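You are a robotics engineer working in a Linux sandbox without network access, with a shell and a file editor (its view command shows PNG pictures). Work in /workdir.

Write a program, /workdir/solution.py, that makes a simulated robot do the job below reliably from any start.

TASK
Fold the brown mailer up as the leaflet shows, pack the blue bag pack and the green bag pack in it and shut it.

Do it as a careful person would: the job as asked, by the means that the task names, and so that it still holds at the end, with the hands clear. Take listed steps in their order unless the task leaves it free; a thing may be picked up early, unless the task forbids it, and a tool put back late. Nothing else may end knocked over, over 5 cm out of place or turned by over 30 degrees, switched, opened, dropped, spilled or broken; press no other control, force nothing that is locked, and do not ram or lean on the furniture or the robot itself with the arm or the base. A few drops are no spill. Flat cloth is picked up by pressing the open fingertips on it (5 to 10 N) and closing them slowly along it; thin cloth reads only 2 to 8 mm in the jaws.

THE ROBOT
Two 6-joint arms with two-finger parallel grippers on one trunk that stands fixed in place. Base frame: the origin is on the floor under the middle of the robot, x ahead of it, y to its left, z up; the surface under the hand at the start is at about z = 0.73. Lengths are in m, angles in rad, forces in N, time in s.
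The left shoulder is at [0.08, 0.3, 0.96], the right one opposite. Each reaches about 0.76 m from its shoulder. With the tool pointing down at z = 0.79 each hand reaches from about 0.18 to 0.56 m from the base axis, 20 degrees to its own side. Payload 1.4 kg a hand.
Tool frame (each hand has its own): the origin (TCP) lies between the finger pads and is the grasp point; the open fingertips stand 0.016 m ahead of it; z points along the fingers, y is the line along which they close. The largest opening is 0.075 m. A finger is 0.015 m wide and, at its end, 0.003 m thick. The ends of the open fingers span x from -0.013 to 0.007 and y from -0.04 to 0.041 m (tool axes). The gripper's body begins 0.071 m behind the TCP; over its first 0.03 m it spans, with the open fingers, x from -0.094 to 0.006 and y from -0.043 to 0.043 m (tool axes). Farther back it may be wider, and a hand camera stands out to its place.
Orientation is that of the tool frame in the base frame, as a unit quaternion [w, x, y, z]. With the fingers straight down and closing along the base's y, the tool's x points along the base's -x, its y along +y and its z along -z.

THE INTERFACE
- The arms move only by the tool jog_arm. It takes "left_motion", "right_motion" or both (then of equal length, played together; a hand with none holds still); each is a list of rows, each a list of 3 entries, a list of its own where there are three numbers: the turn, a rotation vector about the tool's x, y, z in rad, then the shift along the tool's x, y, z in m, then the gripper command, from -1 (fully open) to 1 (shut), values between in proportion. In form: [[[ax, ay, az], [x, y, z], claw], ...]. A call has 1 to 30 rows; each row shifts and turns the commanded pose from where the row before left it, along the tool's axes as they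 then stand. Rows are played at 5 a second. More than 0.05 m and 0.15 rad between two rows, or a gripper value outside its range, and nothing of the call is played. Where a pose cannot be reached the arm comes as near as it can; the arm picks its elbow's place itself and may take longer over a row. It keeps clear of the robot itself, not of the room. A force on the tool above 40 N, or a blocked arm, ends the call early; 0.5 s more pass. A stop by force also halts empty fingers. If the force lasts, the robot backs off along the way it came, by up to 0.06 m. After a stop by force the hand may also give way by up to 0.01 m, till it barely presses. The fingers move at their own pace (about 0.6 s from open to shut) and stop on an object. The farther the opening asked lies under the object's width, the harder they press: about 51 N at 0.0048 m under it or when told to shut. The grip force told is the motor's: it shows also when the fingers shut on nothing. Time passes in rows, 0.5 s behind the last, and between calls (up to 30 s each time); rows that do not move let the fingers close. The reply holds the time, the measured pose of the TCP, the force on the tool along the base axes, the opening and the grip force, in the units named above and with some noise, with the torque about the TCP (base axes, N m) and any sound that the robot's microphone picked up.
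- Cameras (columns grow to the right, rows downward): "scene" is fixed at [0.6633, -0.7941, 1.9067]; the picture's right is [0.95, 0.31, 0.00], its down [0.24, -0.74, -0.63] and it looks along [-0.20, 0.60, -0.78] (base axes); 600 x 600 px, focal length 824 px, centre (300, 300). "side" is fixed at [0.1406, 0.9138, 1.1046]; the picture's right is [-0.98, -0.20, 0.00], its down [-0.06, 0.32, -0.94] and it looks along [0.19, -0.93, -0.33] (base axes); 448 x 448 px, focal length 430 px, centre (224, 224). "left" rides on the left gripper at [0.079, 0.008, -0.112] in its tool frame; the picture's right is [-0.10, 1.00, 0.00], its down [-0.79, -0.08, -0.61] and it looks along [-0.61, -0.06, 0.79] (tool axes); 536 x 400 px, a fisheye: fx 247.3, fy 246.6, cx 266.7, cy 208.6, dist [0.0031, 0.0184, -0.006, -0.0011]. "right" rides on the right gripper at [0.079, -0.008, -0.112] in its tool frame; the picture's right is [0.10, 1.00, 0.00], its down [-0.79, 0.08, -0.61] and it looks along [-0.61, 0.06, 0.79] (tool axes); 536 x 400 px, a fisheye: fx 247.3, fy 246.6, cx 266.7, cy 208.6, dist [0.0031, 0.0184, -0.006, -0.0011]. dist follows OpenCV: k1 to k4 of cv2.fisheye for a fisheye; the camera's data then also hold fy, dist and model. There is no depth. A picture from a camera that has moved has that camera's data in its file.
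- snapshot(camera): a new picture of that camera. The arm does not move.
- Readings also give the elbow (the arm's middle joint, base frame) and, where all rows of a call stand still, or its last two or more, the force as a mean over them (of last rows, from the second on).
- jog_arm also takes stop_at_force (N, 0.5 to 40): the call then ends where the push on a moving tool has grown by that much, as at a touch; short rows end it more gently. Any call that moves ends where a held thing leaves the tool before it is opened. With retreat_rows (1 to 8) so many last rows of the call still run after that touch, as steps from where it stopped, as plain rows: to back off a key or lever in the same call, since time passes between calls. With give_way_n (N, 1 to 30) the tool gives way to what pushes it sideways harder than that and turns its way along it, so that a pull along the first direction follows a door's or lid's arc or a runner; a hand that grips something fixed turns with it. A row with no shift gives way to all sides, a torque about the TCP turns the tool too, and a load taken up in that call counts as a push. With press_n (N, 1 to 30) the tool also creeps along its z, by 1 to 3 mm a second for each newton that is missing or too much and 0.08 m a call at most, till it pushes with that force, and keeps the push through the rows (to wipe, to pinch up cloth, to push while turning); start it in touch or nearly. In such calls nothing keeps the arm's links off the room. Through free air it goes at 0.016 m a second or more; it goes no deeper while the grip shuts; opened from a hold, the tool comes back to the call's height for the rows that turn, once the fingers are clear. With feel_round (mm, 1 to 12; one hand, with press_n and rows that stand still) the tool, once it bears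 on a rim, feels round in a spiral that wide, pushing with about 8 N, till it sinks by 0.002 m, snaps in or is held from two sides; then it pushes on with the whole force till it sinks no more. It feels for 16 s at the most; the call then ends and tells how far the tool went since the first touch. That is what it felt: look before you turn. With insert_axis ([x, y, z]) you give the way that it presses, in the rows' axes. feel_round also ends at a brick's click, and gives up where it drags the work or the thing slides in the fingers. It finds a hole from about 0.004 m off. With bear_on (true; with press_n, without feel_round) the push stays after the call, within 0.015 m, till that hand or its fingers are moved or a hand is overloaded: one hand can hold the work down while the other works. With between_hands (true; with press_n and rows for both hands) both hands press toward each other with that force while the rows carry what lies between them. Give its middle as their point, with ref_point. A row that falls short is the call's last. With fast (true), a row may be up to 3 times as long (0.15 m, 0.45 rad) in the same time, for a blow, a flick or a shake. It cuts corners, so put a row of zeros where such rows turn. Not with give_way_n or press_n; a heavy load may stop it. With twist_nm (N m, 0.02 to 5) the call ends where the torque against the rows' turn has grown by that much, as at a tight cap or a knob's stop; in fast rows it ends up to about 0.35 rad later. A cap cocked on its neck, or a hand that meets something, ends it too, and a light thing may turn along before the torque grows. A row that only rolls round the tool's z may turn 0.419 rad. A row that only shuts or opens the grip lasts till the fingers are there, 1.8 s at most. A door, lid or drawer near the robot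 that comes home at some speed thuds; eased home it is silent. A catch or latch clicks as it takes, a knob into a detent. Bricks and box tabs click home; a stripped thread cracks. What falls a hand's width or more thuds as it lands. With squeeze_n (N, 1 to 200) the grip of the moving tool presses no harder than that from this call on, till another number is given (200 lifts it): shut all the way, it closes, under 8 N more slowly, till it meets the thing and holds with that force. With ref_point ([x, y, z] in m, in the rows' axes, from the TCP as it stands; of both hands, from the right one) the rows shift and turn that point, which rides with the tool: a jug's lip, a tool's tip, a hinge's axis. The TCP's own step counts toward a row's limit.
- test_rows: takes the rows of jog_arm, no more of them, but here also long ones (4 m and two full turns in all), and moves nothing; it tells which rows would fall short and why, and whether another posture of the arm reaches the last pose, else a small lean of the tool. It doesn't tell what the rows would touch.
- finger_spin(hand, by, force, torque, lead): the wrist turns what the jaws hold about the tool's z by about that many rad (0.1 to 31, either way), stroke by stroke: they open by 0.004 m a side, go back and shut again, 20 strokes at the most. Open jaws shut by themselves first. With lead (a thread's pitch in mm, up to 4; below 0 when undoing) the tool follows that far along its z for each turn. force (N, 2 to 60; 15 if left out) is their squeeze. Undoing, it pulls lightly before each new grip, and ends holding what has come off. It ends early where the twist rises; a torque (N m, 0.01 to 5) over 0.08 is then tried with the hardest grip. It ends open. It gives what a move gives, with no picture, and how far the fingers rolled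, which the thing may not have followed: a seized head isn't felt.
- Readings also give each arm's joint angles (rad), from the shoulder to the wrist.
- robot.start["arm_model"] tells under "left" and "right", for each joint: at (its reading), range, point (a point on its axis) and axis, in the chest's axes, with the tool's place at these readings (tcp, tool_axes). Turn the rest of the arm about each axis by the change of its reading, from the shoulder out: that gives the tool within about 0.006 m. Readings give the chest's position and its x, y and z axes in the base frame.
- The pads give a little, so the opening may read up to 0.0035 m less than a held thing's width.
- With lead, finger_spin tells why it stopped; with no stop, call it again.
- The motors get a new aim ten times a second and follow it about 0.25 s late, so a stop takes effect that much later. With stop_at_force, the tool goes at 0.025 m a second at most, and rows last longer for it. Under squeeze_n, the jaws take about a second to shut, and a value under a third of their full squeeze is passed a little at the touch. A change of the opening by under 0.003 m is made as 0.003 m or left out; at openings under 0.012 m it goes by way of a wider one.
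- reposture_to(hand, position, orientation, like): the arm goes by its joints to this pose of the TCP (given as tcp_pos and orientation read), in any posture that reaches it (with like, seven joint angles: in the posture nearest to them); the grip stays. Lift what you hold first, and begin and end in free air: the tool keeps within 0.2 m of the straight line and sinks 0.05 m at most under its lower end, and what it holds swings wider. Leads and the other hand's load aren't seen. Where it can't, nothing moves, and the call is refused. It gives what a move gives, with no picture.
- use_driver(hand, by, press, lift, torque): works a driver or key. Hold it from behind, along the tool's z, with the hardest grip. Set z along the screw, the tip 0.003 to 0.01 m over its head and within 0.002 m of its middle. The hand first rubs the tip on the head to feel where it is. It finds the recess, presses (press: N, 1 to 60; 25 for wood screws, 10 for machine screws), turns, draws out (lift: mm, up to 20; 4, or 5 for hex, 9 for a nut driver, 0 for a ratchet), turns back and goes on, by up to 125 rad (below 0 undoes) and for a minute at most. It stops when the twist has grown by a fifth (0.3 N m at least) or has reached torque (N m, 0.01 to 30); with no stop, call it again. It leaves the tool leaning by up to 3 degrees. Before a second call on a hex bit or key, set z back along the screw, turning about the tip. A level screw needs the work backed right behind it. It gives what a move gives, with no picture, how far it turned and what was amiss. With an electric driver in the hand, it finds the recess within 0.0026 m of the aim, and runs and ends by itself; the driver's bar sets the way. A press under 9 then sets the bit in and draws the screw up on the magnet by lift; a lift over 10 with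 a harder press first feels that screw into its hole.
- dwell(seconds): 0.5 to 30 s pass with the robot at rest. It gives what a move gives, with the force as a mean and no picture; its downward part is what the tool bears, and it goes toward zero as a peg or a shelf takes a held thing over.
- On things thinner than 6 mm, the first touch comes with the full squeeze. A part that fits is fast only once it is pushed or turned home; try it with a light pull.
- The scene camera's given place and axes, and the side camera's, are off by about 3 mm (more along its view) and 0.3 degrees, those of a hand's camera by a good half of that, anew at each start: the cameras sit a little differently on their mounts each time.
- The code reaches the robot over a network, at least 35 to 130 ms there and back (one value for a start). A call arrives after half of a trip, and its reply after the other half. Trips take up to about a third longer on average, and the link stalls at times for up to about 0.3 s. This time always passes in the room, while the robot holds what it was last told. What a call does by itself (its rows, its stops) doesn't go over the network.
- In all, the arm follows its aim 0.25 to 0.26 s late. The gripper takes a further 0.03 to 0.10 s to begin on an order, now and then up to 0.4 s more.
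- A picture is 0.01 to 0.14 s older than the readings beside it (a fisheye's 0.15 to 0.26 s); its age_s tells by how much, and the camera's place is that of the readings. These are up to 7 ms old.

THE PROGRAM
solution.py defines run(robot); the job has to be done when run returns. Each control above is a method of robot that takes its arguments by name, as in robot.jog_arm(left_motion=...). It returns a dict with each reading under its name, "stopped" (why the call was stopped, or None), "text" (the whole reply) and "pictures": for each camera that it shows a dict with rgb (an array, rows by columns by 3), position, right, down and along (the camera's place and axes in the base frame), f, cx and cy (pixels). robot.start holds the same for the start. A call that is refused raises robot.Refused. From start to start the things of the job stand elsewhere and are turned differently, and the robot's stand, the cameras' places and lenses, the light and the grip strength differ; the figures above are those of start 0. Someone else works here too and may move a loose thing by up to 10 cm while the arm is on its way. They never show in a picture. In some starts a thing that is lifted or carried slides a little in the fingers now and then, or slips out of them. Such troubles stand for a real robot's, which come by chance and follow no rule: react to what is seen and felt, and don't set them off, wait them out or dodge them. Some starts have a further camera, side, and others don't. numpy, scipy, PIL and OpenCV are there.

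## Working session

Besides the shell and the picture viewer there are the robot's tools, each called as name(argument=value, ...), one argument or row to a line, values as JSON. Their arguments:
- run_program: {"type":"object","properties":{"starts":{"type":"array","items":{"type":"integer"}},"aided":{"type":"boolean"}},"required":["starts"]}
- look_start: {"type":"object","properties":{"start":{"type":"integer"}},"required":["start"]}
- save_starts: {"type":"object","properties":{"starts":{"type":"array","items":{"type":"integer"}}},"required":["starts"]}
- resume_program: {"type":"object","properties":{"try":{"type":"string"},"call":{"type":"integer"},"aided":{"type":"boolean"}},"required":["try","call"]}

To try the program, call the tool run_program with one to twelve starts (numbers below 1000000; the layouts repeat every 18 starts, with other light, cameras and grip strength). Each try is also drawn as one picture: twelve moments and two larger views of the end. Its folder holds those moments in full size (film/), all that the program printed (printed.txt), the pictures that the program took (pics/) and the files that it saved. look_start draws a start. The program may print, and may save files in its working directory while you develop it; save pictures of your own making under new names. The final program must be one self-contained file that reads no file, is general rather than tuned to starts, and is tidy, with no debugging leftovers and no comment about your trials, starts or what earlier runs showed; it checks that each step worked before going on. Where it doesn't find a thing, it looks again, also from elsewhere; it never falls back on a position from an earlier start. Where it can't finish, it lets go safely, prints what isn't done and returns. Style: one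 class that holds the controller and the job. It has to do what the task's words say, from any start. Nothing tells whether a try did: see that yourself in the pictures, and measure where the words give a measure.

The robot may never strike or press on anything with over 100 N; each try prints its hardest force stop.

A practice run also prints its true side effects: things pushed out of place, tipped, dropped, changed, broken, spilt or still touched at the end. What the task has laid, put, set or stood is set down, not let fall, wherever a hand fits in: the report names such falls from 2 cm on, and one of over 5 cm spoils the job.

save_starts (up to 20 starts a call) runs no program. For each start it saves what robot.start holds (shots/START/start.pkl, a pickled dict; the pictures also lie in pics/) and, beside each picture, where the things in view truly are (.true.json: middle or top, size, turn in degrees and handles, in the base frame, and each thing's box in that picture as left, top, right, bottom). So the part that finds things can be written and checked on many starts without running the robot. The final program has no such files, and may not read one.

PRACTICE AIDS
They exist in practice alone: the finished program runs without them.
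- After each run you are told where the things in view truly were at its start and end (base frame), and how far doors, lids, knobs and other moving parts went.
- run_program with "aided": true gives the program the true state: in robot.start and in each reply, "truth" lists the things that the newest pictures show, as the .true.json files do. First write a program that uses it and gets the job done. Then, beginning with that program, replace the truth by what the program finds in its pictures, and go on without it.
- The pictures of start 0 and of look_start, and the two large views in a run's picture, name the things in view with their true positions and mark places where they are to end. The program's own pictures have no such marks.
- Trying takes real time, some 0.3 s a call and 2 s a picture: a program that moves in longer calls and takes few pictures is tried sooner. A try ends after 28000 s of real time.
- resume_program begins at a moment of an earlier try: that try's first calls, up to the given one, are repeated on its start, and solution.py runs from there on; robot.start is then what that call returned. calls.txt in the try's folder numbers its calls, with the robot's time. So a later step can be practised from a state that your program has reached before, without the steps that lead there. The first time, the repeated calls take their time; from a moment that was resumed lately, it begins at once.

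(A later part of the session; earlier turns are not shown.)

```bash
cd /workdir; cat src/3_survey.py src/9_tail.py
```

```text
    # ---------------------------------------------------------------------- survey

    def find_room(self, views):
        """How far ahead the leaflet stands, from the brown drawings on it; sets the working depth."""
        grid = plan_grid(4, self.place[0], 1000, 400)
        on_blank = flat_shape((grid - [*self.place[:2], 0]) @ spin(self.place[2]), 25)
        brown = cv2.erode(np.uint8(self.card_map(views, grid) > 0.5), np.ones((3, 3))) & ~on_blank
        rows = np.flatnonzero(np.cumsum(brown.sum(1)) > 12)
        self.limit = grid[rows[0], 0, 0] - 20 if len(rows) else self.blank_middle()[0] + 260
        self.depth = float(np.interp(self.limit, (640, 690, 800, 840), (400, 435, 435, 465)))

    def blank_middle(self):
        return self.place[:2] + spin(self.place[2])[:2] @ BLANK_MIDDLE

    def find_blank(self):
        """Set the flat blank's place from new pictures; if it is hidden, move the arms and look again."""
        for y in (400, 520, 250, 400):
            views = [self.picture('scene')]
            place, _, share, count = self.fit_place(views, self.search_flat(views), self.angle, (8, 5, 3, 2, 2))
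            self.report('blank', place, share, count)
            if share > 0.6 and count > 100:
                self.place = place
                return views
            self.go({hand: self.free((300, hand * y, 230), (0,)) for hand in NAME}, rest=2)
        raise Trouble('the flat mailer is not found')

    def calibrate(self, hand, turns):
        """Learn an arm's errors from pictures of the blank, taken with the hand in several attitudes."""
        x, y = self.blank_middle()
        x, y = np.clip(x - 20, 340, self.limit - 190), y + hand * 30
        azimuth = np.arctan2(y - hand * 300, x - 80) / DEG

        def pose(heel, roll, pitch):
            legs = [self.free(np.array([x, y, 100]) - back * spin(azimuth)[:, 0],
                              (azimuth + hand * heel * share, hand * roll * share, pitch), 75)
                    for share in (1, 0.8, 0.6, 0.4) for back in (0, 40, 80, 120, 160)]
            return next((leg for leg in legs if self.ease(hand, leg) > 0.15), legs[-1])

        self.sightings[hand] = []
        for turn in turns + [None]:
            self.go({hand: pose(*turn) if turn else self.aside(hand)}, rest=4)
            view = self.picture(NAME[hand])
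            seen, share, count = self.fit_camera(view, (24, 17, 12, 8, 5, 3, 2, 2)[2 * (len(self.sightings[hand]) > 1):])
            self.report('camera', seen.origin - view.origin, rotvec(seen.axes @ view.axes.T) / DEG, share, count)
            if share > 0.6 and count > 60:
                self.sightings[hand].append((view.arm, seen.origin, seen.axes))
                self.refit_arm(hand)
        return len(self.sightings[hand]) > 0.75 * len(turns)

    def refit_arm(self, hand):
        """Fit the arm's errors to its sightings; straight ahead of its shoulder it reads nearly true."""
        ahead = np.array([0.4, hand * 0.3, 0.85])
        q = self.unchain(self.links[hand], ahead, DOWN)

        def misses(error):
            parts = [(error - ERROR_MEAN) / ERROR_SPREAD, (self.true_pose(hand, q, error)[0] - ahead) / 0.004]
            for arm, origin, axes in self.sightings[hand]:
                p, R = self.camera_pose(*arm, error)
                parts += [(p - origin) / 0.7, rotvec(R @ axes.T) / (0.2 * DEG)]
            return np.concatenate(parts)

        for _ in range(2):
            miss, slope = jacobian(misses, self.error[hand], ERROR_SPREAD)
            self.error[hand] = self.error[hand] - ERROR_SPREAD * np.linalg.lstsq(slope, miss, rcond=None)[0]

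    def calibrate_arms(self, turns):
        """Calibrate both arms against the scene camera; repeat it if the blank was moved meanwhile."""
        for _ in range(3):
            before = self.place
            good = [self.calibrate(hand, turns) for hand in NAME]
            self.find_blank()
            if all(good) and np.abs(self.place - before).max() < 2:
                return
        raise Trouble('the hand cameras do not agree with the scene camera')

    def survey(self):
        self.park(LEFT, RIGHT)
        self.find_room(self.find_blank())
        self.calibrate_arms(SURVEY_TURNS[:3])

    def drag_blank(self, goal):
        """Press the blank with both hands and slide it toward `goal`."""
        grid = plan_grid(10, -110, 270, 210).reshape(-1, 3)
        grid = grid[flat_shape(grid, -22)]
        places = np.linspace(self.place, goal, 13)
        halfway = grid @ spin(places[6, 2]).T + [*places[6, :2], 0]
        middle = halfway.mean(0)
        hover, stroke = {}, {}
        for hand in NAME:
            point = grid[np.argmin(np.hypot(1.5 * (halfway[:, 0] - self.depth - 10), halfway[:, 1] - middle[1] - hand * 170))]
            path = [spin(place[2]) @ point + [*place[:2], 3] for place in places]
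            turn, press = (-hand * 65, 0, -25), np.array([0, 0, -8.0])
            hover[hand] = self.free(path[0] + [0, 0, 40], turn, 0)
            stroke[hand] = ([self.spot(path[0], turn, rows=5), self.spot(path[0], turn, push=press, rows=3)] +
                            [self.spot(b, turn, push=press + 4.5 * (b - a) / (np.linalg.norm(b - a) + 0.3), rows=1)
                             for a, b in zip(path, path[1:])] +
                            [self.spot(path[-1], turn, push=press, rows=2), self.spot(path[-1], turn, rows=2),
                             self.spot(path[-1] + [0, 0, 40], turn, rows=3), self.aside(hand)])
        self.go(hover)
        self.go(stroke)

    def align_blank(self):
        """Bring the blank before the robot, its lid ahead and to one side."""
        self.park(LEFT, RIGHT)
        self.find_blank()
        side = LEFT if wrap(self.place[2]) > 0 else RIGHT
        goal = np.array([self.depth, -side * 40, side * 62])
        outline = self.rims(np.zeros(3), self.angle)[0]
        for _ in range(16):
            turn = wrap(goal[2] - self.place[2])
            if abs(turn) < 5 and np.abs(goal - self.place)[:2].max() < 18:
                self.mirror = side
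                return
            heading = self.place[2] + np.clip(turn, -35, 35)
            shift = goal[:2] + spin(goal[2])[:2] @ BLANK_MIDDLE - self.blank_middle()
            x, y = self.blank_middle() + np.clip(shift, -70, 70) - spin(heading)[:2] @ BLANK_MIDDLE
            x = min(x, max(self.limit, self.depth + 225) - (outline @ spin(heading)[0]).max())
            self.drag_blank((x, y, heading))
            self.find_blank()
        raise Trouble('the mailer cannot be brought before the robot')

    # ----------------------------------------------------------------------- packs

    def find_pack(self, name, hand):
        """Search the table for a pack, first on one hand's side, and return its place."""
        views, height = [], 200 + self.angle['back'] / 2
        for side, x, y in ((hand, 420, 350), (hand, 290, 400), (hand, 450, 170), (-hand, 420, 350), (-hand, 290, 400)):
            self.go({side: self.free((x, side * y, height), (0, 0, -8), 75), -side: self.aside(-side)}, rest=3)
            for camera in (NAME[side], 'scene'):
                views.append(self.picture(camera))
                place, score = self.search_pack(name, views[-1])
                self.report('pack', name, place, score)
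                if score > 0.62:
                    return place
        place, score = max((self.search_pack(name, view, top=45, half=12) for view in views), key=lambda found: found[1])
        self.report('edge', name, place, score)
        if score > 0.5:
            self.topple_pack(place)
        raise Trouble(f'the {name} pack is not found lying flat')

    def topple_pack(self, place):
        """Lay a pack that stands on its edge flat again, toward the middle of the table."""
        hand, top, across = LEFT if place[1] > 0 else RIGHT, np.r_[place[:2], 40], spin(place[2])[:, 1]
        across *= np.sign(across[:2] @ ((self.depth, hand * 300) - place[:2]))
        turn = self.pack_grasp(hand, place)[1]
        self.go({hand: self.free(top - 40 * across + [0, 0, 50], turn, 0), -hand: self.aside(-hand)})
        self.go({hand: [self.spot(top - 40 * across, turn), self.spot(top + 25 * across, turn, pace=6),
                        self.spot(top + 25 * across + [0, 0, 50], turn)]})

    def pack_grasp(self, hand, place):
        """How easily the jaws lie across a pack, and the best attitude for it."""
        return max((min(0.25, *(self.ease(hand, self.spot((*place[:2], z), (heel, 0, pitch), 75)) for z in (4, 70))) -
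                    abs(pitch + 20) / 300, (wrap(heel), 0, pitch))
                   for heel in (place[2], place[2] + 180) for pitch in (-30, -20, -5, 10))

    def grip_pack(self, name, hand, place):
        """Come down on a pack, looking at it on the way, and close the jaws on it.

        Returns the grip's place and attitude, and how far toward the hand's heel the pack's middle lies."""
        def sight(height, **more):
            point = np.r_[place[:2], height]
            self.go({hand: dict(self.spot(point, turn, 75), **more)}, rest=4)
            seen, score = self.search_pack(name, self.picture(NAME[hand]), place)
            self.report('near', name, seen, score)
            return seen, score, point - self.where(hand)[0]

        for _ in range(6):
            ease, turn = self.pack_grasp(hand, place)
            if ease < 0.08:
                self.shove_pack(hand, place)
                place = self.find_pack(name, hand)
                continue
            seen, score, _ = sight(70, swing=True, pace=0.035)
            if score < 0.58 or np.hypot(*(seen - place)[:2]) > 20:
                place = seen if score >= 0.58 else self.find_pack(name, hand)
                continue
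            place, turn = seen, (turn[0] + wrap(2 * (seen[2] - turn[0])) / 2, *turn[1:])
            seen, score, miss = sight(32, pace=0.01)
            point = np.r_[place[:2] + np.clip(miss[:2], -12, 12), 0]
            if score > 0.4 and np.hypot(*(seen - place)[:2]) < 12:
                self.go({hand: self.spot(point + [0, 0, 5], turn, pace=6)}, rest=2)
                self.trace('astride', hand)
                if self.where(hand)[0][2] < 12:
                    self.go({hand: self.spot(point + [0, 0, 5], turn, 0, rows=7)}, squeeze_n=10)
                    self.trace('gripped', hand)
                    if 50 < self.read_width(hand) < 60:
                        return point, turn, (seen - self.where(hand)[0])[:2] @ spin(turn[0])[:2, 0]
            self.go({hand: [self.spot(*self.where(hand), 75, rows=4), self.spot(point + [0, 0, 70], turn)]}, squeeze_n=200)
        raise Trouble(f'the {name} pack cannot be gripped')

    def shove_pack(self, hand, place):
        """Slide a pack that lies too near or too far for a grip toward an easy place, with the fingertips on it."""
        top, way = np.r_[place[:2], 17], np.r_[(400, hand * 330) - place[:2], 0]
        way /= np.linalg.norm(way)
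        heel = np.arctan2(place[1] - hand * 300, place[0] - 80) / DEG
        turn = max(((heel + swerve, 0, pitch) for swerve in (0, -70, 70) for pitch in (-40, -10, 15)),
                   key=lambda turn: min(self.ease(hand, self.spot(top + [0, 0, z], turn, 0)) for z in (0, 40)))
        self.go({hand: self.free(top + [0, 0, 40], turn, 0)})
        self.go({hand: [self.spot(top, turn, pace=7), self.spot(top, turn, push=(0, 0, -5), rows=3),
                        self.spot(top + 70 * way, turn, push=2 * way - [0, 0, 5], pace=10),
                        self.spot(top + 70 * way + [0, 0, 60], turn)]})

    def move_pack_aside(self, name, hand):
        """Lay a pack well to the side, where the folding does not reach it and a hand takes it easily."""
        place = self.find_pack(name, hand)
        hand = LEFT if place[1] > 0 else RIGHT
        goal = np.array([self.depth - 25, hand * 470, 0])
        if any(np.hypot(*(goal - other)[:2]) < 130 for other in self.packs.values()):
            goal += [120, -hand * 40, 0]
        for _ in range(4):
            if abs(place[1]) > 400 and place[0] < goal[0] + 60 and self.pack_grasp(hand, place)[0] > 0.2:
                self.packs[name] = place
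                return
            point, turn, _ = self.grip_pack(name, hand, place)
            final = (0, 0, turn[2])
            self.go({hand: [self.spot(point + [0, 0, 15], turn), self.spot(goal + [0, 0, 15], final),
                            self.spot(goal + [0, 0, 4], final, pace=7)]}, rest=1)
            self.trace('aside', hand)
            self.go({hand: [self.spot(goal + [0, 0, 4], final, 75, rows=4), self.spot(goal + [0, 0, 70], final)]},
                    rest=3, squeeze_n=200)
            place, score = self.search_pack(name, self.picture(NAME[hand]), goal * [1, 1, 0])
            self.report('laid', name, place, score)
            if score < 0.58:
                place = self.find_pack(name, hand)
        raise Trouble(f'the {name} pack cannot be moved aside')

    # --------------------------------------------------------------------- the job

    def persist(self, step, *arguments):
        """Do a step; where it goes wrong, let go, look again and repeat it."""
        for self.attempt in range(ATTEMPTS):
            try:
                return step(*arguments)
            except Trouble as trouble:
                print(f'Setback: {trouble}.')
                self.withdraw()
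                if self.attempt == ATTEMPTS - 1:
                    raise
                if self.depth:
                    self.look()

    def fold(self, expected, margin, step, *arguments, clicks=0):
        """Repeat a step till its panels are seen within `margin` degrees of the expected folds, and its tabs are heard."""
        self.clicks = 0
        for self.attempt in range(ATTEMPTS):
            try:
                step(*arguments)
                self.angle.update(expected)
            except Trouble as trouble:
                print(f'Setback: {trouble}.')
                self.withdraw()
            self.look(*expected)
            if all(self.angle[name] > angle - margin for name, angle in expected.items()) and self.clicks >= clicks:
                self.mark(step.__name__ + ''.join(map(str, arguments)))
                return
        raise Trouble(f'the panel {next(iter(expected))} does not stay folded')

    def lay_out(self):
        self.persist(self.survey)
        self.persist(self.move_pack_aside, 'blue', LEFT)
        self.persist(self.move_pack_aside, 'green', RIGHT)
        self.persist(self.align_blank)
        self.persist(self.calibrate_arms, SURVEY_TURNS)
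        self.mark('ready')

    def raise_walls(self):
        self.fold({'front': 48}, 23, self.start_front_wall)
        self.fold({'back': 40}, 15, self.start_back_wall)
        self.loose = ('back',)
        self.persist(self.stand_front_wall)
        self.fold({'back': 82}, 14, self.stand_back_wall)

    def fold_ears(self):
        for hand in (LEFT, RIGHT):
            self.fold({('front ear', hand): 88}, 38, self.fold_ear, hand, -1)
            self.fold({('back ear', hand): 88}, 38, self.fold_ear, hand, 1)

    def roll_sides(self):
        for hand in (RIGHT, LEFT):
            self.fold({('outer', hand): 90}, 18, self.roll_side, hand, clicks=2)
            self.angle.update(side_folds(hand, SEATED))
        self.angle.update(front=90, back=89)
        self.loose = ('lid',)

    def pack(self):
        self.persist(self.stow_pack, 'blue', 0)
        self.mark('blue')
        self.persist(self.stow_pack, 'green', 1)
        self.mark('green')

    def fold_flaps(self):
        for hand in (LEFT, RIGHT):
            self.fold({('wing', hand): 103}, 15, self.fold_wing, hand)
        self.fold({'tuck': 54}, 19, self.crease_tuck)
        self.angle['tuck'] = np.clip(self.angle['tuck'], 52, 56)

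    def shut(self):
        self.fold({'lid': 38, 'tuck': 58}, 16, self.crease_lid)
        self.fold({'lid': 88, 'tuck': 92}, 14, self.tuck_lid)
        self.fold({'lid': 91, 'tuck': 89, ('wing', LEFT): 98, ('wing', RIGHT): 98}, 6, self.press_lid)

    def work(self):
        stages = [('lay the work out', self.lay_out), ('raise the front and back walls', self.raise_walls),
                  ('fold the ears in', self.fold_ears), ('roll the side walls over', self.roll_sides),
                  ('put the packs in', self.pack), ('fold the wings and the tuck flap', self.fold_flaps),
                  ('shut the lid', self.shut)]
        for index, (_, stage) in enumerate(stages):
            try:
                stage()
            except Trouble as trouble:
                self.withdraw()
                print(f'Stopped, because {trouble}. Not done: ' + '; '.join(text for text, _ in stages[index:]) + '.')
                return
        print('The mailer is folded, packed and shut.')


def run(robot):
    MailerJob(robot).work()
```

```bash
cd /workdir; cat src/5_walls.py src/6_sides.py
```

```text
    # -------------------------------------------------------- front and back walls

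    def on_wall(self, crease, along, radius, slope, lean, width=0, press=0, moment=0, bend=0, **more):
        """Jaws on a wall whose crease lies at X = crease and which rises at `slope` from -X, or on its ear, bent by `bend`.

        `press` keeps the crease on the table while `moment` bends the wall over the base."""
        up = np.array([-np.cos(slope * DEG), 0, np.sin(slope * DEG)])
        ear = rot(up * bend * DEG)
        through = (crease - np.sign(crease) * 1000 * moment / max(press, 1), np.clip(along, -75, 75), 0)
        return self.leg((crease, 90, 1.5) + radius * up + (along - 90) * ear[:, 1], ear @ attitude(-90, 90 - slope, -lean),
                        width, push=(0, 0, -press), at=through, **more)

    def check_grip(self, hand, what):
        self.trace('grip ' + what, hand)
        if not 1 < self.read_width(hand) < 9:
            raise Trouble(f'the {what} is not in the jaws')

    def take_front_wall(self, hand, along):
        def jaws(radius, width, **more):
            return self.on_wall(-54, along + (radius - 32) * np.tan(30 * DEG), radius, self.angle['front'], 30, width, **more)

        self.go({hand: dict(jaws(110, 56), swing=True)})
        self.go({hand: [jaws(75, 56), jaws(48, 56 if self.angle['front'] > 60 else 36, pace=10), jaws(44, 30, rows=2),
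                        jaws(32, 26, pace=7), jaws(32, 0, rows=4)]})
        self.check_grip(hand, 'front wall')
        self.holder, self.held_place = hand, self.place

    def slide(self, hand, grip, place, lift=0):
        """Slide the mailer to `place`; `grip` gives the holding hand's leg for a lift and a place."""
        change = np.subtract(place, self.held_place)
        count = int(max(np.hypot(*change[:2]) / 30, abs(change[2]) / 8)) + 1
        self.go({hand: [grip(lift, place=self.held_place + change * i / count) for i in range(count + 1)] +
                       [grip(0, place=place, rows=2)]})
        self.place = self.held_place = np.array(place, float)

    def carry(self, along, slope, place, lift=4):
        """Slide the mailer to `place` by its front wall."""
        self.slide(self.holder, lambda up, **more: self.on_wall(-54, along, 32 + up, slope, 30, **more), place, lift)

    def start_front_wall(self):
        """One hand pinches the flat wall's edge up a little, the other slips under and folds it."""
        self.align_blank()
        lifter, folder = self.mirror, -self.mirror
        inset, tilt = ((-44, 3.5), (-44, 3.5), (-45.5, 3), (-42.5, 3), (-44, 2))[self.attempt]

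        def lift(roll, width, push=(0, 0, 0), height=6, rows=3):
            return self.leg((inset, 45, height), (-90, roll, -12), width, fingertip(1, max(width, 70)), push, rows=rows)

        def wedge(x, height=3.5, **more):
            return self.leg((x, -66, height), (-90, 66, 0), 26, fingertip(-1, 24), **more)

        def fold(slope, lift=0, width=0, **more):
            return self.on_wall(-54, -66, 41 + lift, slope, 0, width, **more)

        self.go({lifter: dict(lift(tilt, 75, height=70, rows=None), swing=True), folder: dict(wedge(-150, 70), swing=True)})
        self.go({lifter: [lift(tilt, 75, height=20), lift(tilt, 75, rows=4)],
                 folder: [wedge(-140, 22, rows=3), wedge(-135, 12, rows=3)]})
        self.go({lifter: lift(tilt, 75, (0, 0, -17), rows=4)})
        self.go({lifter: lift(tilt, 54, (2, 0, -17), rows=5)}, squeeze_n=7)
        self.go({lifter: lift(-6, 54, (2, 0, -17), rows=5)})
        self.trace('pinch', lifter)
        if self.read_width(lifter) < 54.8:
            raise Trouble('the edge of the front wall is not pinched')
        self.go({lifter: lift(-8, 54, (2, 0, -17), rows=1), folder: wedge(-130, push=(0, 0, -2), rows=4)})
        self.go({folder: wedge(-93, push=(1.8, 0, -2), rows=5)})
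        self.trace('wedge', folder)
        self.go({folder: self.leg((-92.5, -66, 15.5), (-90, 66, 0), 0, rows=4)}, rest=2)
        self.check_grip(folder, 'front wall')
        self.go({folder: fold(28, press=6, moment=0.35, rows=3)})
        self.go({lifter: [lift(-6, 75), lift(-15, 75, height=70, rows=None), self.aside(lifter)]}, squeeze_n=200)
        self.go({folder: [fold(slope, press=7, moment=0.35) for slope in (45, 60, 75, 90)]})
        self.wait(8)
        self.go({folder: [fold(70, press=4, moment=0.2), fold(50)]})
        self.held_place = self.place
        self.slide(folder, lambda up, **more: fold(50, up, **more), (self.depth, -self.mirror * 30, self.mirror * 90), 4)
        self.go({folder: [fold(50, 0, 24, rows=3), fold(50, 59, 24)]})

    def turn_blank(self, y, turn):
        """Hold the front wall from the side away from the lid, and slide the mailer round."""
        if not self.holder:
            self.take_front_wall(-self.mirror, -25)
        self.carry(-25, self.angle['front'], (self.depth, self.mirror * y, self.mirror * turn))

    def start_back_wall(self):
        """One hand keeps the back wall flat while the other swings the base up by the front wall."""
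        def swung(angle, pull=4.0):
            a, slope = angle * DEG, 50 + angle * 0.6
            hinge = np.array([54 - 108 * np.cos(a), -25, 1.5 + 108 * np.sin(a)])
            point = hinge + 32 * np.array([-np.cos(slope * DEG), 0, np.sin(slope * DEG)])
            return self.leg(point, (-90, 90 - slope, -30), 0, push=pull * np.array([np.sin(a), 0, np.cos(a)]), at=hinge)

        def press(back, force=0, **more):
            return self.leg((70 + 0.65 * back, -20, 4 + back), (-90, -33, 0), 0, push=(0, 0, -force), **more)

        self.turn_blank(-70, 103)
        holder, presser = self.holder, -self.holder
        self.go({presser: [dict(press(80), swing=True), press(15), press(0, rows=3), press(0, 18, rows=5)]})
        self.go({holder: [swung(angle) for angle in range(10, 81, 10)]})
        self.wait(25)
        self.trace('swung', holder, presser)
        self.go({holder: [swung(angle, (angle - 40) / 10) for angle in range(70, 39, -10)]})
        self.go({presser: [press(0, rows=3), press(80), self.aside(presser)]})
        self.go({holder: [swung(angle, 0) for angle in range(30, -1, -10)]})
        self.check_grip(holder, 'front wall')

    def stand_front_wall(self):
        """Bend the front wall far over the base, so that it springs back to upright."""
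        def fold(slope, press):
            return self.on_wall(-54, -25, 32, slope, 30, press=press, moment=press * 0.055)

        if not self.holder:
            self.turn_blank(-70, 103)
        self.go({self.holder: [fold(slope, 8) for slope in range(67, 148, 10)]})
        self.wait(25)
        self.go({self.holder: [fold(135, 6), fold(120, 4), fold(105, 2), fold(90, 0)]})
        self.check_grip(self.holder, 'front wall')
        self.angle['front'] = 87
        self.turn_blank(-100, 40)
        self.look()

    def stand_back_wall(self):
        """Do the same with the back wall, holding it by an ear."""
        folder = self.mirror

        def fold(angle, width=0, back=0, press=0, **more):
            return self.on_wall(54, 121 + back * np.sin(56 * DEG), 34 + back * np.cos(56 * DEG), 180 - angle, 56,
                                width, press, press * 0.055, np.interp(angle, (115, 155), (0, -24)), **more)

        if not self.holder and self.angle['back'] < 65:
            self.turn_blank(-100, 40)
            self.look()
        start = self.angle['back']
        self.go({folder: [dict(fold(start, 50, 110), swing=True), fold(start, 50, 50), fold(start, 40, pace=10),
                          fold(start, rows=5)]})
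        self.check_grip(folder, 'back ear')
        if self.holder:
            self.go({self.holder: [self.on_wall(-54, along, radius, 70, 30, width, rows=4, place=self.held_place)
                                   for along, radius, width in ((-25, 32, 0), (-25, 32, 30), (10, 95, 30))] +
                                  [self.aside(self.holder)]})
        self.angle['front'] = 81
        self.holder, self.held_place = None, self.place
        self.go({folder: [fold(angle, press=8) for angle in (55, 65, 75)]})
        self.slide(folder, lambda _, **more: fold(72, **more), (min(self.depth, 430), -folder * 130, 0))
        self.go({folder: [fold(angle, press=8) for angle in range(89, 160, 10)]})
        self.wait(25)
        self.snap('scene')
        self.trace('over', folder)
        self.go({folder: [fold(145, press=7), fold(131, press=5), fold(117, press=3), fold(103, press=1), fold(89)]})
        self.slide(folder, lambda _, **more: fold(89, **more), (430, 0, 0))
        self.go({folder: [fold(89, 30, rows=4), fold(89, 30, 70)]})

    # --------------------------------------------------------- ears and side walls

    def front_grip(self, tip=0, press=14, lean=0):
        """The holder's leg, with the mailer tipped toward the holder's side or the front wall leaning out."""
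        turn, pivot = rot([-tip * DEG, 0, 0]), np.array([0, 93, 0])
        point = pivot + turn @ ((-54 - 32 * np.sin(lean * DEG), 48, 33.5) - pivot)
        return self.leg(point, turn @ attitude(-90, lean, -30), 0, push=(0, 0, -press),
                        at=(-54, 93 if tip else 35, 0), rows=4, place=self.held_place, mirror=self.holder)

    def take_box(self, hand):
        """Have a hand grip the upright front wall on its own side."""
        if self.holder != hand:
            if self.place[2] * hand < -20:
                self.turn_box(-hand, 0, 0)
            if self.holder:
                self.release_box()
                self.look()
            self.mirror = hand
            self.go({hand: dict(self.on_wall(-80, 130, 140, 88, 25, 44), swing=True)})
            self.take_front_wall(hand, 48)
            self.angle['front'] = 89
        self.mirror = hand

    def release_box(self):
        def jaws(crease, along, radius, width, **more):
            return self.on_wall(crease, along, radius, 89, 30, width, place=self.held_place, mirror=hand, **more)

        hand, self.holder = self.holder, None
        self.go({hand: [jaws(-54, 48, 32, 0, rows=3), jaws(-54, 48, 32, 30, rows=4), jaws(-54, 70, 100, 30)]})
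        if self.place[2] * hand > 30:
            self.go({hand: [self.free((275, hand * y, 170), (-hand * 90,)) for y in (-40, 120)]})
        else:
            self.go({hand: jaws(-80, 130, 140, 30)})

    def hold_box(self, hand, ahead=430):
        """Have a hand keep the mailer pressed on the table, square to the robot, for the other to work on."""
        if self.holder != hand:
            self.take_box(hand)
            self.carry(48, 90, (ahead, 0, 0), lift=2)
            self.go({hand: self.front_grip()})
            self.look()
        self.mirror = -hand

    def turn_box(self, hand, y, turn):
        """Turn the mailer so that its lid stands out of a wrist's way, and let go of it."""
        if self.holder or (np.abs(self.place - (440, hand * y, hand * turn)) > (25, 25, 12)).any():
            self.take_box(hand)
            self.carry(48, 90, (440, hand * y, hand * turn), lift=2)
            self.release_box()
            self.look()

    def fold_ear(self, hand, end):
        """Sweep an ear (end -1 front, +1 back) far inward with the shut fingertips."""
        def sweep(angle, clear=4, radius=31, height=18, force=0, **more):
            a = angle * DEG
            along, outward = np.array([-end * np.sin(a), np.cos(a), 0]), np.array([end * np.cos(a), np.sin(a), 0])
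            point = np.array([end * 55, 90, height]) + radius * along + clear * outward
            roll = np.interp(angle, (30, 130), (0, -30)) if end > 0 else 0
            return self.leg(point, (86, roll, 24), 0, push=-force * outward, **more)

        self.hold_box(-hand)
        room = 34 + 45 / np.tan(self.angle['back'] * DEG) * (end > 0)
        self.go({hand: [dict(sweep(0, room, 80, 90), swing=True), sweep(0, room, 45, 30), sweep(0, room - 8), sweep(0, 14)]})
        arc = [sweep(angle, force=1.2 + 0.6 * self.attempt) for angle in np.linspace(10, 142 + 6 * end, 11)]
        self.go({hand: arc}, rest=2)
        self.trace(f'ear {self.shortfall(hand, arc[-1]):.1f}', hand)
        if self.shortfall(hand, arc[-1]) > 17:
            raise Trouble('the ear does not give way')
        self.wait(25)
        self.go({hand: [sweep(120), sweep(90), sweep(90, 50, height=40), sweep(90, 90, height=90)]})

    def nudge_back_wall(self, hand):
        """Push the back wall upright from behind, reaching in under the lid's wing."""
        def finger(x, out=0, **more):
            return self.leg((x, 74 + out, 30 + out / 2), (0, -67, -15), 0, **more)

        self.go({hand: [dict(finger(70, 110), swing=True), finger(88, 40), finger(88),
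                        finger(57, push=(-1.5, 0, 0), pace=6)]}, rest=2)
        self.trace('nudged', hand)
        self.go({hand: [finger(75, rows=3), finger(65, 110)]})
        self.angle['back'] = 88
        self.look()

    def roll_side(self, hand):
        """Lift a side flap by its edge, stand it up, roll it over the ears and seat it."""
        def finger(y, z, roll, pitch, width, force=(0, 0), **more):
            return self.leg((-10, y, z), (0, roll, pitch), width, fingertip(-1, width), push=(0, *force), **more)

        def lift(angle, force=1.0, **more):
            c, s = np.cos(angle * DEG), np.sin(angle * DEG)
            return finger(93 + 100 * c, 100 * s, np.interp(angle, (45, 90), (-45, -10)), np.interp(angle, (10, 60), (0, -36)),
                          np.interp(angle, (60, 90), (0, 20)), (-force * s, force * c), **more)

        def over(angle, radius=40, **more):
            c, s = np.cos(angle * DEG), np.sin(angle * DEG)
            y = 89 - radius * s + 2 * c
            width = np.clip(np.interp(angle, (90, 135), (108, 97)) - y, 12, 62)
            return finger(y, 60 + radius * c + 2 * s, np.interp(angle, (90, 160), (-10, 0)), -36, width,
                          (-2.5 * c, -2.5 * s), **more)

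        def astride(angle, force=1.5):
            c, s = np.cos(angle * DEG), np.sin(angle * DEG)
            return self.leg((-10, 93 + 42 * c + 3 * s, 42 * s), (0, max(angle - 112, -62), np.interp(angle, (40, 90), (-10, -36))),
                            66, fingertip(1, 66), push=(0, -force * s, force * c), pace=10)

        self.hold_box(-hand)
        for _ in range(2):
            if self.angle['back'] < 86:
                self.nudge_back_wall(hand)
        if self.angle['outer', hand] > 72:
            self.go({hand: [dict(finger(150, 130, 0, -36, 38), swing=True), finger(72, 90, 0, -36, 38)]})
            return self.seat_side(hand)
        if self.angle['top', hand] + self.angle['inner', hand] > 60 and self.angle['outer', hand] > 30:
            self.go({hand: [dict(finger(150, 130, -62, -10, 66), swing=True), finger(150, 85, -62, -10, 66)] +
                           [astride(angle) for angle in (35, 50, 65, 78, 90)]})
            self.snap(NAME[hand])
            self.trace('astride', hand)
        else:
            self.go({-hand: [self.front_grip(0, 2), self.front_grip(9, 2)],
                     hand: [dict(finger(260, 70, -45, 0, 0), swing=True), finger(245, 12, -45, 0, 0)]})
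            self.go({hand: lift(6, 0, pace=10)})
            self.go({-hand: self.front_grip(), hand: lift(14, rows=4)})
            self.trace('under', hand)
            self.go({hand: [lift(angle) for angle in (25, 35, 45, 55, 67, 80, 92)] + [over(20)]})
            self.trace('up', hand)
            self.go({hand: [over(angle, pace=10) for angle in (35, 50, 65, 80, 95)]})
        self.go({hand: [over(angle, pace=10) for angle in (110, 125, 140, 155, 170)]})
        self.snap(NAME[hand])
        self.trace('over', hand)
        self.seat_side(hand)

    def seat_side(self, hand):
        """Squeeze the rolled side flat low down, then stroke it downward till its two tabs click.

        The front wall has to lean out a little, or the side's top comes to rest on it."""
        def jaws(height, width, press=0, **more):
            return self.leg((-10, 96, height), (0, 0, -36), width, fingertip(1, max(width, 10)), (0, 0, -press), **more)

        for lean in (2.5, 4.5, 0.5, 6.5, -1):
            self.go({hand: [jaws(28, 38, rows=4), jaws(16, 38, rows=6), jaws(18, 0, rows=7)], -hand: self.front_grip(lean=lean)},
                    squeeze_n=200)
            self.trace('squeezed', hand)
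            if not 5 < self.read_width(hand) < 17:
                raise Trouble('the rolled side is not in the jaws')
            with suppress(Trouble):
                self.go({hand: [jaws(18, 0, rows=2), jaws(10, 0, 15.5, rows=8), jaws(10, 0, 15.5, rows=2)]}, squeeze_n=8)
            self.snap(NAME[hand])
            self.trace('stroked', hand)
            self.go({hand: jaws(14, 0, rows=4), -hand: self.front_grip()})
            if self.clicks >= 2:
                self.angle.update(side_folds(hand, SEATED))
                self.go({hand: [jaws(16, 28, rows=4), self.leg((-50, 91, 90), (0, 0, -36), 28)]}, squeeze_n=200)
                return
        raise Trouble('the tabs do not click')
```

```bash
cd /workdir; cat src/7_lid.py dev.py build.py t13.py lf.sh lt.sh sh.sh
```

```text
    # ------------------------------------------------------------- packing and lid

    def stow_pack(self, name, level):
        """Lay a pack lengthwise in the middle of the mailer, on `level` packs that are in it already."""
        hand = LEFT if self.packs[name][1] > 0 else RIGHT
        top, turn = 20 + 17 * level, (0, 0, -20)

        def inside(x, y, z, width=None, **more):
            return self.leg((x, y, z), (-90, 0, turn[2]), width, **more)

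        def locate():
            self.go({hand: inside(-10, 0, 90, 61)}, rest=4)
            place, score = self.search_pack(name, self.picture(NAME[hand]), self.place + [0, 0, 90], top)
            self.report('inside', name, place, score)
            offset = self.frame()[0].T @ [*(place - self.place)[:2], top]
            return offset if score > 0.55 and (np.abs(offset[:2]) < (35, 45)).all() else None

        def lay(y):
            self.go({hand: [inside(-4, y, top + 5, pace=10), inside(-4, y, top - 11, pace=8)]}, rest=2)
            self.go({hand: [inside(-4, y, top - 11, 61, rows=4), inside(-4, y, 50, pace=8)]}, squeeze_n=200)

        self.turn_box(hand, 40, 50)
        self.mirror, offset = hand, None
        if self.attempt:
            self.go({hand: dict(inside(-40, 200, 130), swing=True)})
            offset = locate()
            self.go({hand: inside(-40, 200, 130)})
        if offset is None:
            point, turn, middle = self.grip_pack(name, hand, self.find_pack(name, hand) if self.attempt else self.packs[name])
            self.go({hand: [self.spot(point + [0, 0, 20], turn), inside(150, 230, 40), inside(-8, 210, 80), inside(-8, middle, 80)]})
            self.trace('above', hand)
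            if self.read_width(hand) < 45:
                raise Trouble(f'the {name} pack has slipped from the jaws')
            lay(middle)
        for _ in range(4):
            offset = locate()
            if offset is None:
                break
            if abs(offset[1]) < 8:
                self.go({hand: inside(-40, 200, 130)})
                self.look()
                return
            x, y = np.clip(offset[0], -12, 8), offset[1]
            self.go({hand: [inside(x, y, 55, 65), inside(x, y, top - 11, pace=7)]}, rest=1)
            self.go({hand: inside(x, y, top - 11, 0, rows=7)}, squeeze_n=10)
            self.trace('again', hand)
            self.go({hand: inside(x, y, top + 5, pace=8)})
            lay(0)
        raise Trouble(f'the {name} pack is not seen in the middle of the mailer')

    def panel_point(self, name, point, **folds):
        R, t = panel_poses({**self.angle, **folds})[name]
        return R @ point + t

    def fold_wing(self, hand):
        """Sweep a wing forward with one finger, then squeeze it toward the lid with the other behind."""
        def finger(y, ahead, width, force=(0, 0), turn=None, **more):
            point = self.panel_point('lid', (165, y, ahead))
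            return self.leg(point, (turn or heel, 0, 43), width, fingertip(1, width), push=(*force, 0), **more)

        def comfort(turn):
            corners = (190, -25, 65), (122, -25, 65), (110, 28, 65), (45, 5, 0), (170, 40, 65)
            return min(0.1, *(self.slack(hand, self.posture(hand, finger(*corner, turn=turn))) for corner in corners))

        def sweep(angle, force=0, clear=3, radius=40, **more):
            c, s = np.cos(angle * DEG), np.sin(angle * DEG)
            ahead = radius * s - clear * c
            width = np.clip(ahead + np.interp(angle, (100, 135), (25, 6)), 14, 70) if angle > 90 else 65
            return finger(82 + radius * c + clear * s, ahead, width, (-force * c, -force * s), **more)

        self.hold_box(-hand, 418)
        heel = max((88, 90, 86, 92, 84, 95, 81, 98), key=comfort)
        self.go({hand: [dict(finger(190, -25, 65), swing=True), finger(122, -25, 65)]})
        self.go({hand: [sweep(0, pace=12), sweep(15, 1.5, pace=12)]})
        push = self.insist(hand, lambda force: sweep(32, force, rows=3), 3)
        self.go({hand: [sweep(angle, np.interp(angle, (60, 120, 150), (push, 2.5, 0)), pace=12) for angle in range(45, 166, 15)] +
                       [finger(45, 5, 0, rows=4)]}, rest=2)
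        self.snap(NAME[hand])
        self.trace('flat', hand)
        if not 4 < self.read_width(hand) < 12:
            raise Trouble('the wing and the lid are not in the jaws')
        self.wait(20)
        self.go({hand: [sweep(angle, rows=3) for angle in (160, 150, 135, 120, 105, 90)] +
                       [finger(125, 40, 65, pace=10), finger(170, 40, 65)]})

    def face_lid(self):
        """Stand the mailer with its front toward the right hand, as long as the lid leaves the front wall free."""
        if self.angle['lid'] < 15:
            self.turn_box(LEFT, -50, 100)
        self.mirror = LEFT

    def crease_tuck(self):
        """Grip the tuck flap from above and bend it forward, leaning on the lid to keep the mailer down."""
        def jaws(fold, radius=32, width=0, press=0, lid=0, **more):
            point = self.panel_point('tuck', (217.4 + radius, 10 + radius * np.tan(28 * DEG), 0), lid=lid, tuck=fold)
            turn = (-90, fold + lid + self.angle['back'] - 90, -28)
            return self.leg(point, turn, width, push=(0, 0, -press), at=(20, 15, 0), **more)

        self.face_lid()
        lid, tuck = self.angle['lid'], self.angle['tuck']
        self.go({RIGHT: [dict(jaws(tuck, 100, 50, lid=lid), swing=True), jaws(tuck, 65, 50, lid=lid),
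                         jaws(tuck, 32, 36, lid=lid, pace=8), jaws(tuck, lid=lid, rows=5)]})
        self.check_grip(RIGHT, 'tuck flap')
        self.go({RIGHT: [jaws(fold, press=8, lid=-fold / 10) for fold in range(5, 96, 10) if fold > tuck]})
        self.snap('scene')
        self.trace('tuck bent', RIGHT)
        self.wait(12)
        self.go({RIGHT: [jaws(80, press=4, lid=-5), jaws(65, press=2), jaws(52), jaws(52, width=30, rows=4), jaws(52, 85, 30)]})

    def on_tuck(self, lid, tuck, reach, force=(0, 0), height=0, width=50, **more):
        """The right hand's front finger on the tuck flap, `reach` from its crease, pushing backward and down."""
        point = self.panel_point('tuck', (217.4 + reach, 0, -2.5), lid=lid, tuck=tuck) + [0, 0, height]
        return self.leg(point, (-90, min(lid / 2.6, 20), -35), width, fingertip(-1, 50), (force[0], 0, -force[1]), **more)

    def crease_lid(self):
        """Bend the lid forward by leaning on its tuck flap."""
        self.face_lid()
        lid, tuck = self.angle['lid'], self.angle['tuck']
        self.go({RIGHT: [dict(self.on_tuck(lid, tuck, 27, height=35), swing=True), self.on_tuck(lid, tuck, 27, pace=8)]})
        self.go({RIGHT: [self.on_tuck(angle, tuck + min((angle - lid) / 2, 12), 24, (0, 2), pace=10)
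                         for angle in np.linspace(lid, 50, 7)[1:]]})
        self.insist(RIGHT, lambda force: self.on_tuck(56, tuck + 12, 24, (0, force), rows=3), 2)
        self.wait(12)
        self.snap('right')
        self.trace('lid bent', RIGHT)
        self.go({RIGHT: [self.on_tuck(48, tuck + 5, 24, rows=4), self.on_tuck(36, tuck, 24, width=70, rows=4),
                         self.on_tuck(30, tuck, 24, height=60, width=70)]})

    def tuck_lid(self):
        """Push the tuck flap in over the front wall, against the other hand, and press the lid down with the rear finger."""
        def rear(x, z, roll, force=(0, 0), width=50, **more):
            return self.leg((x, 0, z), (-90, roll, -35), width, fingertip(1, 50), (force[0], 0, -force[1]), **more)

        def stop(gap, force=0, height=42, **more):
            return self.leg((58 + gap, 0, height), (-90, -66, -10), 0, push=(-force, 0, 0), **more)

        self.face_lid()
        level, most = ((44, 6.5), (41, 7.3), (46, 6), (39, 8), (43, 7))[self.attempt]
        lid, tuck = self.angle['lid'], min(self.angle['tuck'], 80)
        self.go({RIGHT: [dict(self.on_tuck(lid, tuck, 35, height=35), swing=True), self.on_tuck(lid, tuck, 35, pace=8)],
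                 LEFT: [dict(stop(60, height=120), swing=True), stop(20), stop(0, pace=6)]})
        self.trace('placed', RIGHT, LEFT)
        shares = np.arange(1, 7) / 6
        push = [self.on_tuck(np.interp(share, (0, 0.6), (lid, level)), tuck + share * (114 - tuck), 35, (most * share, 1.5), rows=2)
                for share in shares]
        self.go({RIGHT: push, LEFT: [stop(0, max(most * share - 2, 0), rows=2) for share in shares]}, rest=1)
        self.snap('right')
        for leg in [push[-1]] + [self.on_tuck(angle, 114, 35, (most, 2.5), rows=4) for angle in (54, 62, 69)]:
            self.go({RIGHT: leg})
            self.trace(f'down {self.shortfall(RIGHT, leg):.1f}', RIGHT, LEFT)
            if not -22 < self.shortfall(RIGHT, leg) < 7:
                raise Trouble('the tuck flap does not pass inside the front wall')
        self.go({RIGHT: [rear(0, 79, 16, (0, 4), rows=4), rear(-15, 83, 10, (-2, 4), rows=4), rear(-28, 82, 5, (-2, 5), rows=4),
                         rear(-28, 64, 5, (0, 7), rows=5)], LEFT: stop(0, rows=4)})
        self.wait(10)
        self.snap('right')
        self.trace('held', RIGHT, LEFT)
        self.go({RIGHT: [rear(-28, 66, 5, rows=4), rear(-35, 150, 10, width=70)], LEFT: [stop(20, rows=3), stop(60, height=120)]})

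    def press_lid(self):
        """Press the lid home and keep it there till its crease has set."""
        def press(lid, force, height=0, **more):
            point = self.panel_point('lid', (195, 0, -2.5), lid=lid) + [0, 0, height]
            return self.leg(point, (-90, 10, -30), 0, push=(0, 0, -force), **more)

        lid = self.angle['lid']
        self.go({RIGHT: [dict(press(lid, 0, 50), swing=True), press(lid, 0, pace=8), press(max(lid, 80), 4, pace=6),
                         press(92, 8 + 2 * self.attempt, pace=6)]})
        self.wait(20)
        self.trace('pressed', RIGHT)
        self.go({RIGHT: [press(90, 0, rows=4), press(90, 0, 60)]})
"""dev harness: truth, marks, logs"""
import numpy as np,pickle,re
from job import *
np.set_printoptions(precision=1,suppress=True,linewidth=200)
def key(n):
    w=n.split()[2:]
    s={'left':1,'right':-1}.get(w[0])
    if s: return ({'front ear':'front ear','back ear':'back ear','outer wall':'outer','wall top':'top','inner wall':'inner','lid wing':'wing'}[' '.join(w[1:])],s)
    return w[0]
def short(k): return k if isinstance(k,str) else 'LR'[k[1]<0]+''.join(w[0] for w in k[0].split())
class Spy:
    def __init__(s,robot,job): s.r=robot;s.j=job;s.start=robot.start;s.Refused=robot.Refused
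    def __getattr__(s,name):
        def f(**k):
            r=getattr(s.r,name)(**k);j=s.j
            j.n+=1;j.note(r)
            e=dict(kind=name,n=j.n,r={a:b for a,b in r.items() if a not in('pictures','truth')},truth=dict(j.truth),target=dict(j.target),error=dict(j.error),place=j.place.copy(),angle=dict(j.angle),st={a:(b.copy() if isinstance(b,(dict,set)) else b) for a,b in j.__dict__.items() if a not in('robot','log','reading','sounds')})
            if name=='snapshot': e.update(c=k['camera'],cam=r['pictures'][k['camera']],r={a:b for a,b in j.reading.items() if a not in('pictures','truth')},kind='snap')
            j.log.append(e)
            if r.get('stopped') or any('out of reach' in a for a in r): j.say(f"STOP {j.n} {r['stopped']} {[(a,r[a]) for a in r if 'out of reach' in a]}")
            for a in r:
                if 'sound' in a or 'hear' in a: j.say(f'SOUND {j.n} {r[a]}')
            return r
        return f
class Dev(MailerJob):
    DRY=False
    def __init__(s,robot,resume=None):
        s.n=0;s.truth={};s.log=[]
        if resume:
            if isinstance(resume[1],int):
                e=[e for e in pickle.load(open(f'/workdir/runs/{resume[0]}/log.pkl','rb'))['log'] if e['n']==resume[1]][0];st=dict(e['st'],reading=e['r'],sounds=[])
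            else: st=pickle.load(open(f'/workdir/runs/{resume[0]}/state_{resume[1]}.pkl','rb'))
            if 'cmd' in st:
                robot.start['arm_model']=st['model'];MailerJob.__init__(s,robot)
                for h,n in NAME.items():
                    s.command[h]=st['cmd'][n];s.width[h]=(1-st['grip'][n])*37.5;s.error[h]=st['par'][n];s.target[h]=st['qc'][n];s.aim[h]=st['aim'][n];s.heading[h]=st['dir'][n];s.sightings[h]=st['obs'][n]
                s.n=st['n'];s.truth=st['truth']
            else: s.adrift=set();s.clicks=0;s.__dict__.update(st)
            if not s.DRY and 'left_tcp_pos' in robot.start: s.reading=robot.start
        else: MailerJob.__init__(s,robot)
        s.robot=Spy(robot,s);s.note(robot.start)
    def note(s,r):
        t=r.get('truth')
        if t:
            for x in (t['things'] if isinstance(t,dict) else t): s.truth[x['name']]=dict(x,n=s.n)
    def tplace(s):
        m=s.truth['brown mailer'];return np.array([m['centre'][0]*1000,m['centre'][1]*1000,wrap(m['yaw']+90)])
    def tangles(s): return {key(n):t['now'] for n,t in s.truth.items() if 'now' in t}
    def cheat(s,*cams):
        for c in cams: s.robot.snapshot(camera=c)
        s.place=s.tplace();s.angle.update(s.tangles())
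    def trace(s,tag,*hands):
        o=f'[{s.n}] {tag}'
        for h in hands: o+=f" {NAME[h][0]}{s.frame()[0].T@(s.where(h)[0]-[*s.place[:2],0])} F{s.frame()[0].T@s.reading[NAME[h]+'_wrist_force']} w{s.read_width(h):.1f}"
        if 'brown mailer' in s.truth:
            m=s.truth['brown mailer'];o+=f" | {s.tplace().round().astype(int)} z{m['centre'][2]*1000-731.5:.0f} t{m['tilt']} "+' '.join(f"{short(key(n))}={t['now']:.0f}"+('' if t['n']==s.n else '?') for n,t in sorted(s.truth.items()) if 'now' in t and abs(t['now'])>1.9 and not re.search(s.HIDE,n))
        s.say(o,tag)
    def view(s,*a,**k): pass
    def withdraw(s):
        import sys
        s.say(f'[{s.n}] WITHDRAW {sys.exc_info()[1]}');MailerJob.withdraw(s)
    QUIET=();HIDE='xx'
    def report(s,tag,*a):
        if tag=='look':
            pl,an,sh,c,un=a;o=f'[{s.n}] look {pl} {sh:.2f} {c} '
            T=s.tangles() if 'brown mailer' in s.truth else None
            if T is not None: o+=f"err {(pl-s.tplace()+180)%360-180} t{s.truth['brown mailer']['tilt']} "
            o+=' '.join(f'{short(k)}={v:.0f}'+(f"({T.get(k,0):.0f})" if T is not None else '') for k,v in an.items() if k in un+s.loose or T is not None and abs(T.get(k,0)-v)>10)
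            return s.say(o,tag)
        o=f'[{s.n}] {tag} '+' '.join(f'{x:.2f}' if isinstance(x,(float,np.floating)) else str(x) for x in a)
        if tag=='blank' and 'brown mailer' in s.truth: o+=f' err {(a[0]-s.tplace()+180)%360-180}'
        if tag in('pack','near','laid','inside') and a[0]+' bag pack' in s.truth:
            t=s.truth[a[0]+' bag pack'];o+=f" err {(a[1]-[t['centre'][0]*1000,t['centre'][1]*1000,t['yaw']]+90)%180-90}"
        s.say(o,tag)
    def say(s,o,tag=''):
        open('full.txt','a').write(o+'\n')
        if not(s.QUIET is True or tag in s.QUIET): print(o)
    def snap(s,*cams):
        for c in cams: s.robot.snapshot(camera=c)
    def mark(s,name):
        st={k:v for k,v in s.__dict__.items() if k not in('robot','log')};st['reading']={k:v for k,v in s.reading.items() if k!='pictures'}
        pickle.dump(st,open(f'state_{name}.pkl','wb'));s.say(f"MARK {name} {s.n} t={s.reading.get('time_s')}",'mark')
    def save(s): pickle.dump(dict(log=s.log,links=s.links,truth=s.truth),open('log.pkl','wb'))
    def route(s,hand,legs):
        st=MailerJob.route(s,hand,legs)
        if st and not s.DRY:
            q=min((x[0] for x in st),key=lambda q:s.slack(hand,q))
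            if s.slack(hand,q)<.01:
                import sys;f=sys._getframe(1);names=[]
                while f: names.append(f.f_code.co_name);f=f.f_back
                s.say(f'TIGHT {s.n} {NAME[hand]} {s.slack(hand,q):.2f} {np.array2string(q,precision=2)} {[n for n in names if n not in("go","<dictcomp>")][:2]}')
        return st
    def out_of_reach(s,routes):
        for h,st in routes.items():
            for i,x in enumerate(st):
                if s.slack(h,x[0])<-.05: (print if s.DRY else s.say)(f'REACH {s.n} {NAME[h]} {i} {len(st)} {np.array2string(x[0],precision=2)}');break
        if not s.DRY: raise Trouble('reach')
def main(f,resume=None):
    def run(robot):
        d=Dev(robot,resume)
        try: f(d)
        except Trouble as e: print('TROUBLE',e);d.trace('end',1,-1)
        finally: d.save()
    return run
import glob
open('/workdir/job.py','w').write(''.join(open(f).read() for f in sorted(glob.glob('/workdir/src/*.py'))))
"""offline re-evaluation of looks with unknown panels"""
from off import *
import re
def looks(run):
    d,E=load(run);out=[]
    for l in open(glob.glob(f'runs/{run}*/full.txt')[0]):
        m=re.match(r'\[(\d+)\] look',l)
        if m:
            n=int(m[1]);es=[]
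            while E[n]['kind']=='snap' and (not es or es[0]['c']!='scene'): es.insert(0,E[n]);n-=1
            out.append((int(m[1]),es,l))
    return d,out
if __name__=='__main__':
  for run in sys.argv[2:]:
    d,L=looks(run);o=[]
    for n,es,l in L:
        T=tangles(es[-1]);e=es[-1];hold=e['st']['holder']
        if not hold or T.get('back',0)<60 or e['truth']['brown mailer']['tilt']>3: continue
        hand=-hold
        for name in [(sys.argv[1],hand)]:
            if name not in T: continue
            if sys.argv[1].endswith('ear') and T.get(('outer',hand),0)>10: continue
            if sys.argv[1]=='wing' and min(T.get(('outer',h),0) for h in NAME)<80: continue
            views=[view(d,x) for x in es];A={**d.angle,**T};pl=d.fit_place(views,d.place,A,(14,10,7,4))[0]
            def area(a):
                rims=d.rims(pl,{**A,name:a})[0]
                return [(silhouette(v,rims)*v.card).sum()*(np.linalg.norm(v.origin-rims[0])/v.lens['f'])**2 for v in views]
            good=88 if name[0]!='wing' else 103
            df=np.max([np.sum(area(a)) for a in(-8,0,8,16,24)])-np.sum(area(good))
            o.append(f"{'F' if T[name]>60 else 'u'}{df:.0f}")
    print(run,*o,flush=True)
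#!/bin/bash
grep -v -E "\] (camera|blank|pack|near|laid)" runs/$1/full.txt | sed -E 's/ F\[[^]]*\]//g' | cut -c1-${2:-190}
#!/bin/bash
# lt.sh RUN FROM-MARK [lines] : log after a mark, finished panels hidden
awk -v m="MARK $2" 'index($0,m){p=1} p' runs/$1/full.txt | grep -v -E "\] (camera|blank|near|laid)" | sed -E 's/ [LR](be|fe|i|o|t)=[0-9?-]+//g; s/ z-?0 t0//; s/ (back|front)=(89|9[01])\??//g; s/ [LR]w=10[2-4]\??//g' | cut -c1-${4:-200} | head -${3:-40}
#!/bin/bash
sed -E 's/ [LR](be|fe|i|o|t)=[0-9?-]+//g; s/ z-?0 t0//; s/ (back|front)=(89|9[01])\??//g; s/ [LR]w=10[2-4]\??//g' runs/$1/full.txt | cut -c1-${2:-200}
```

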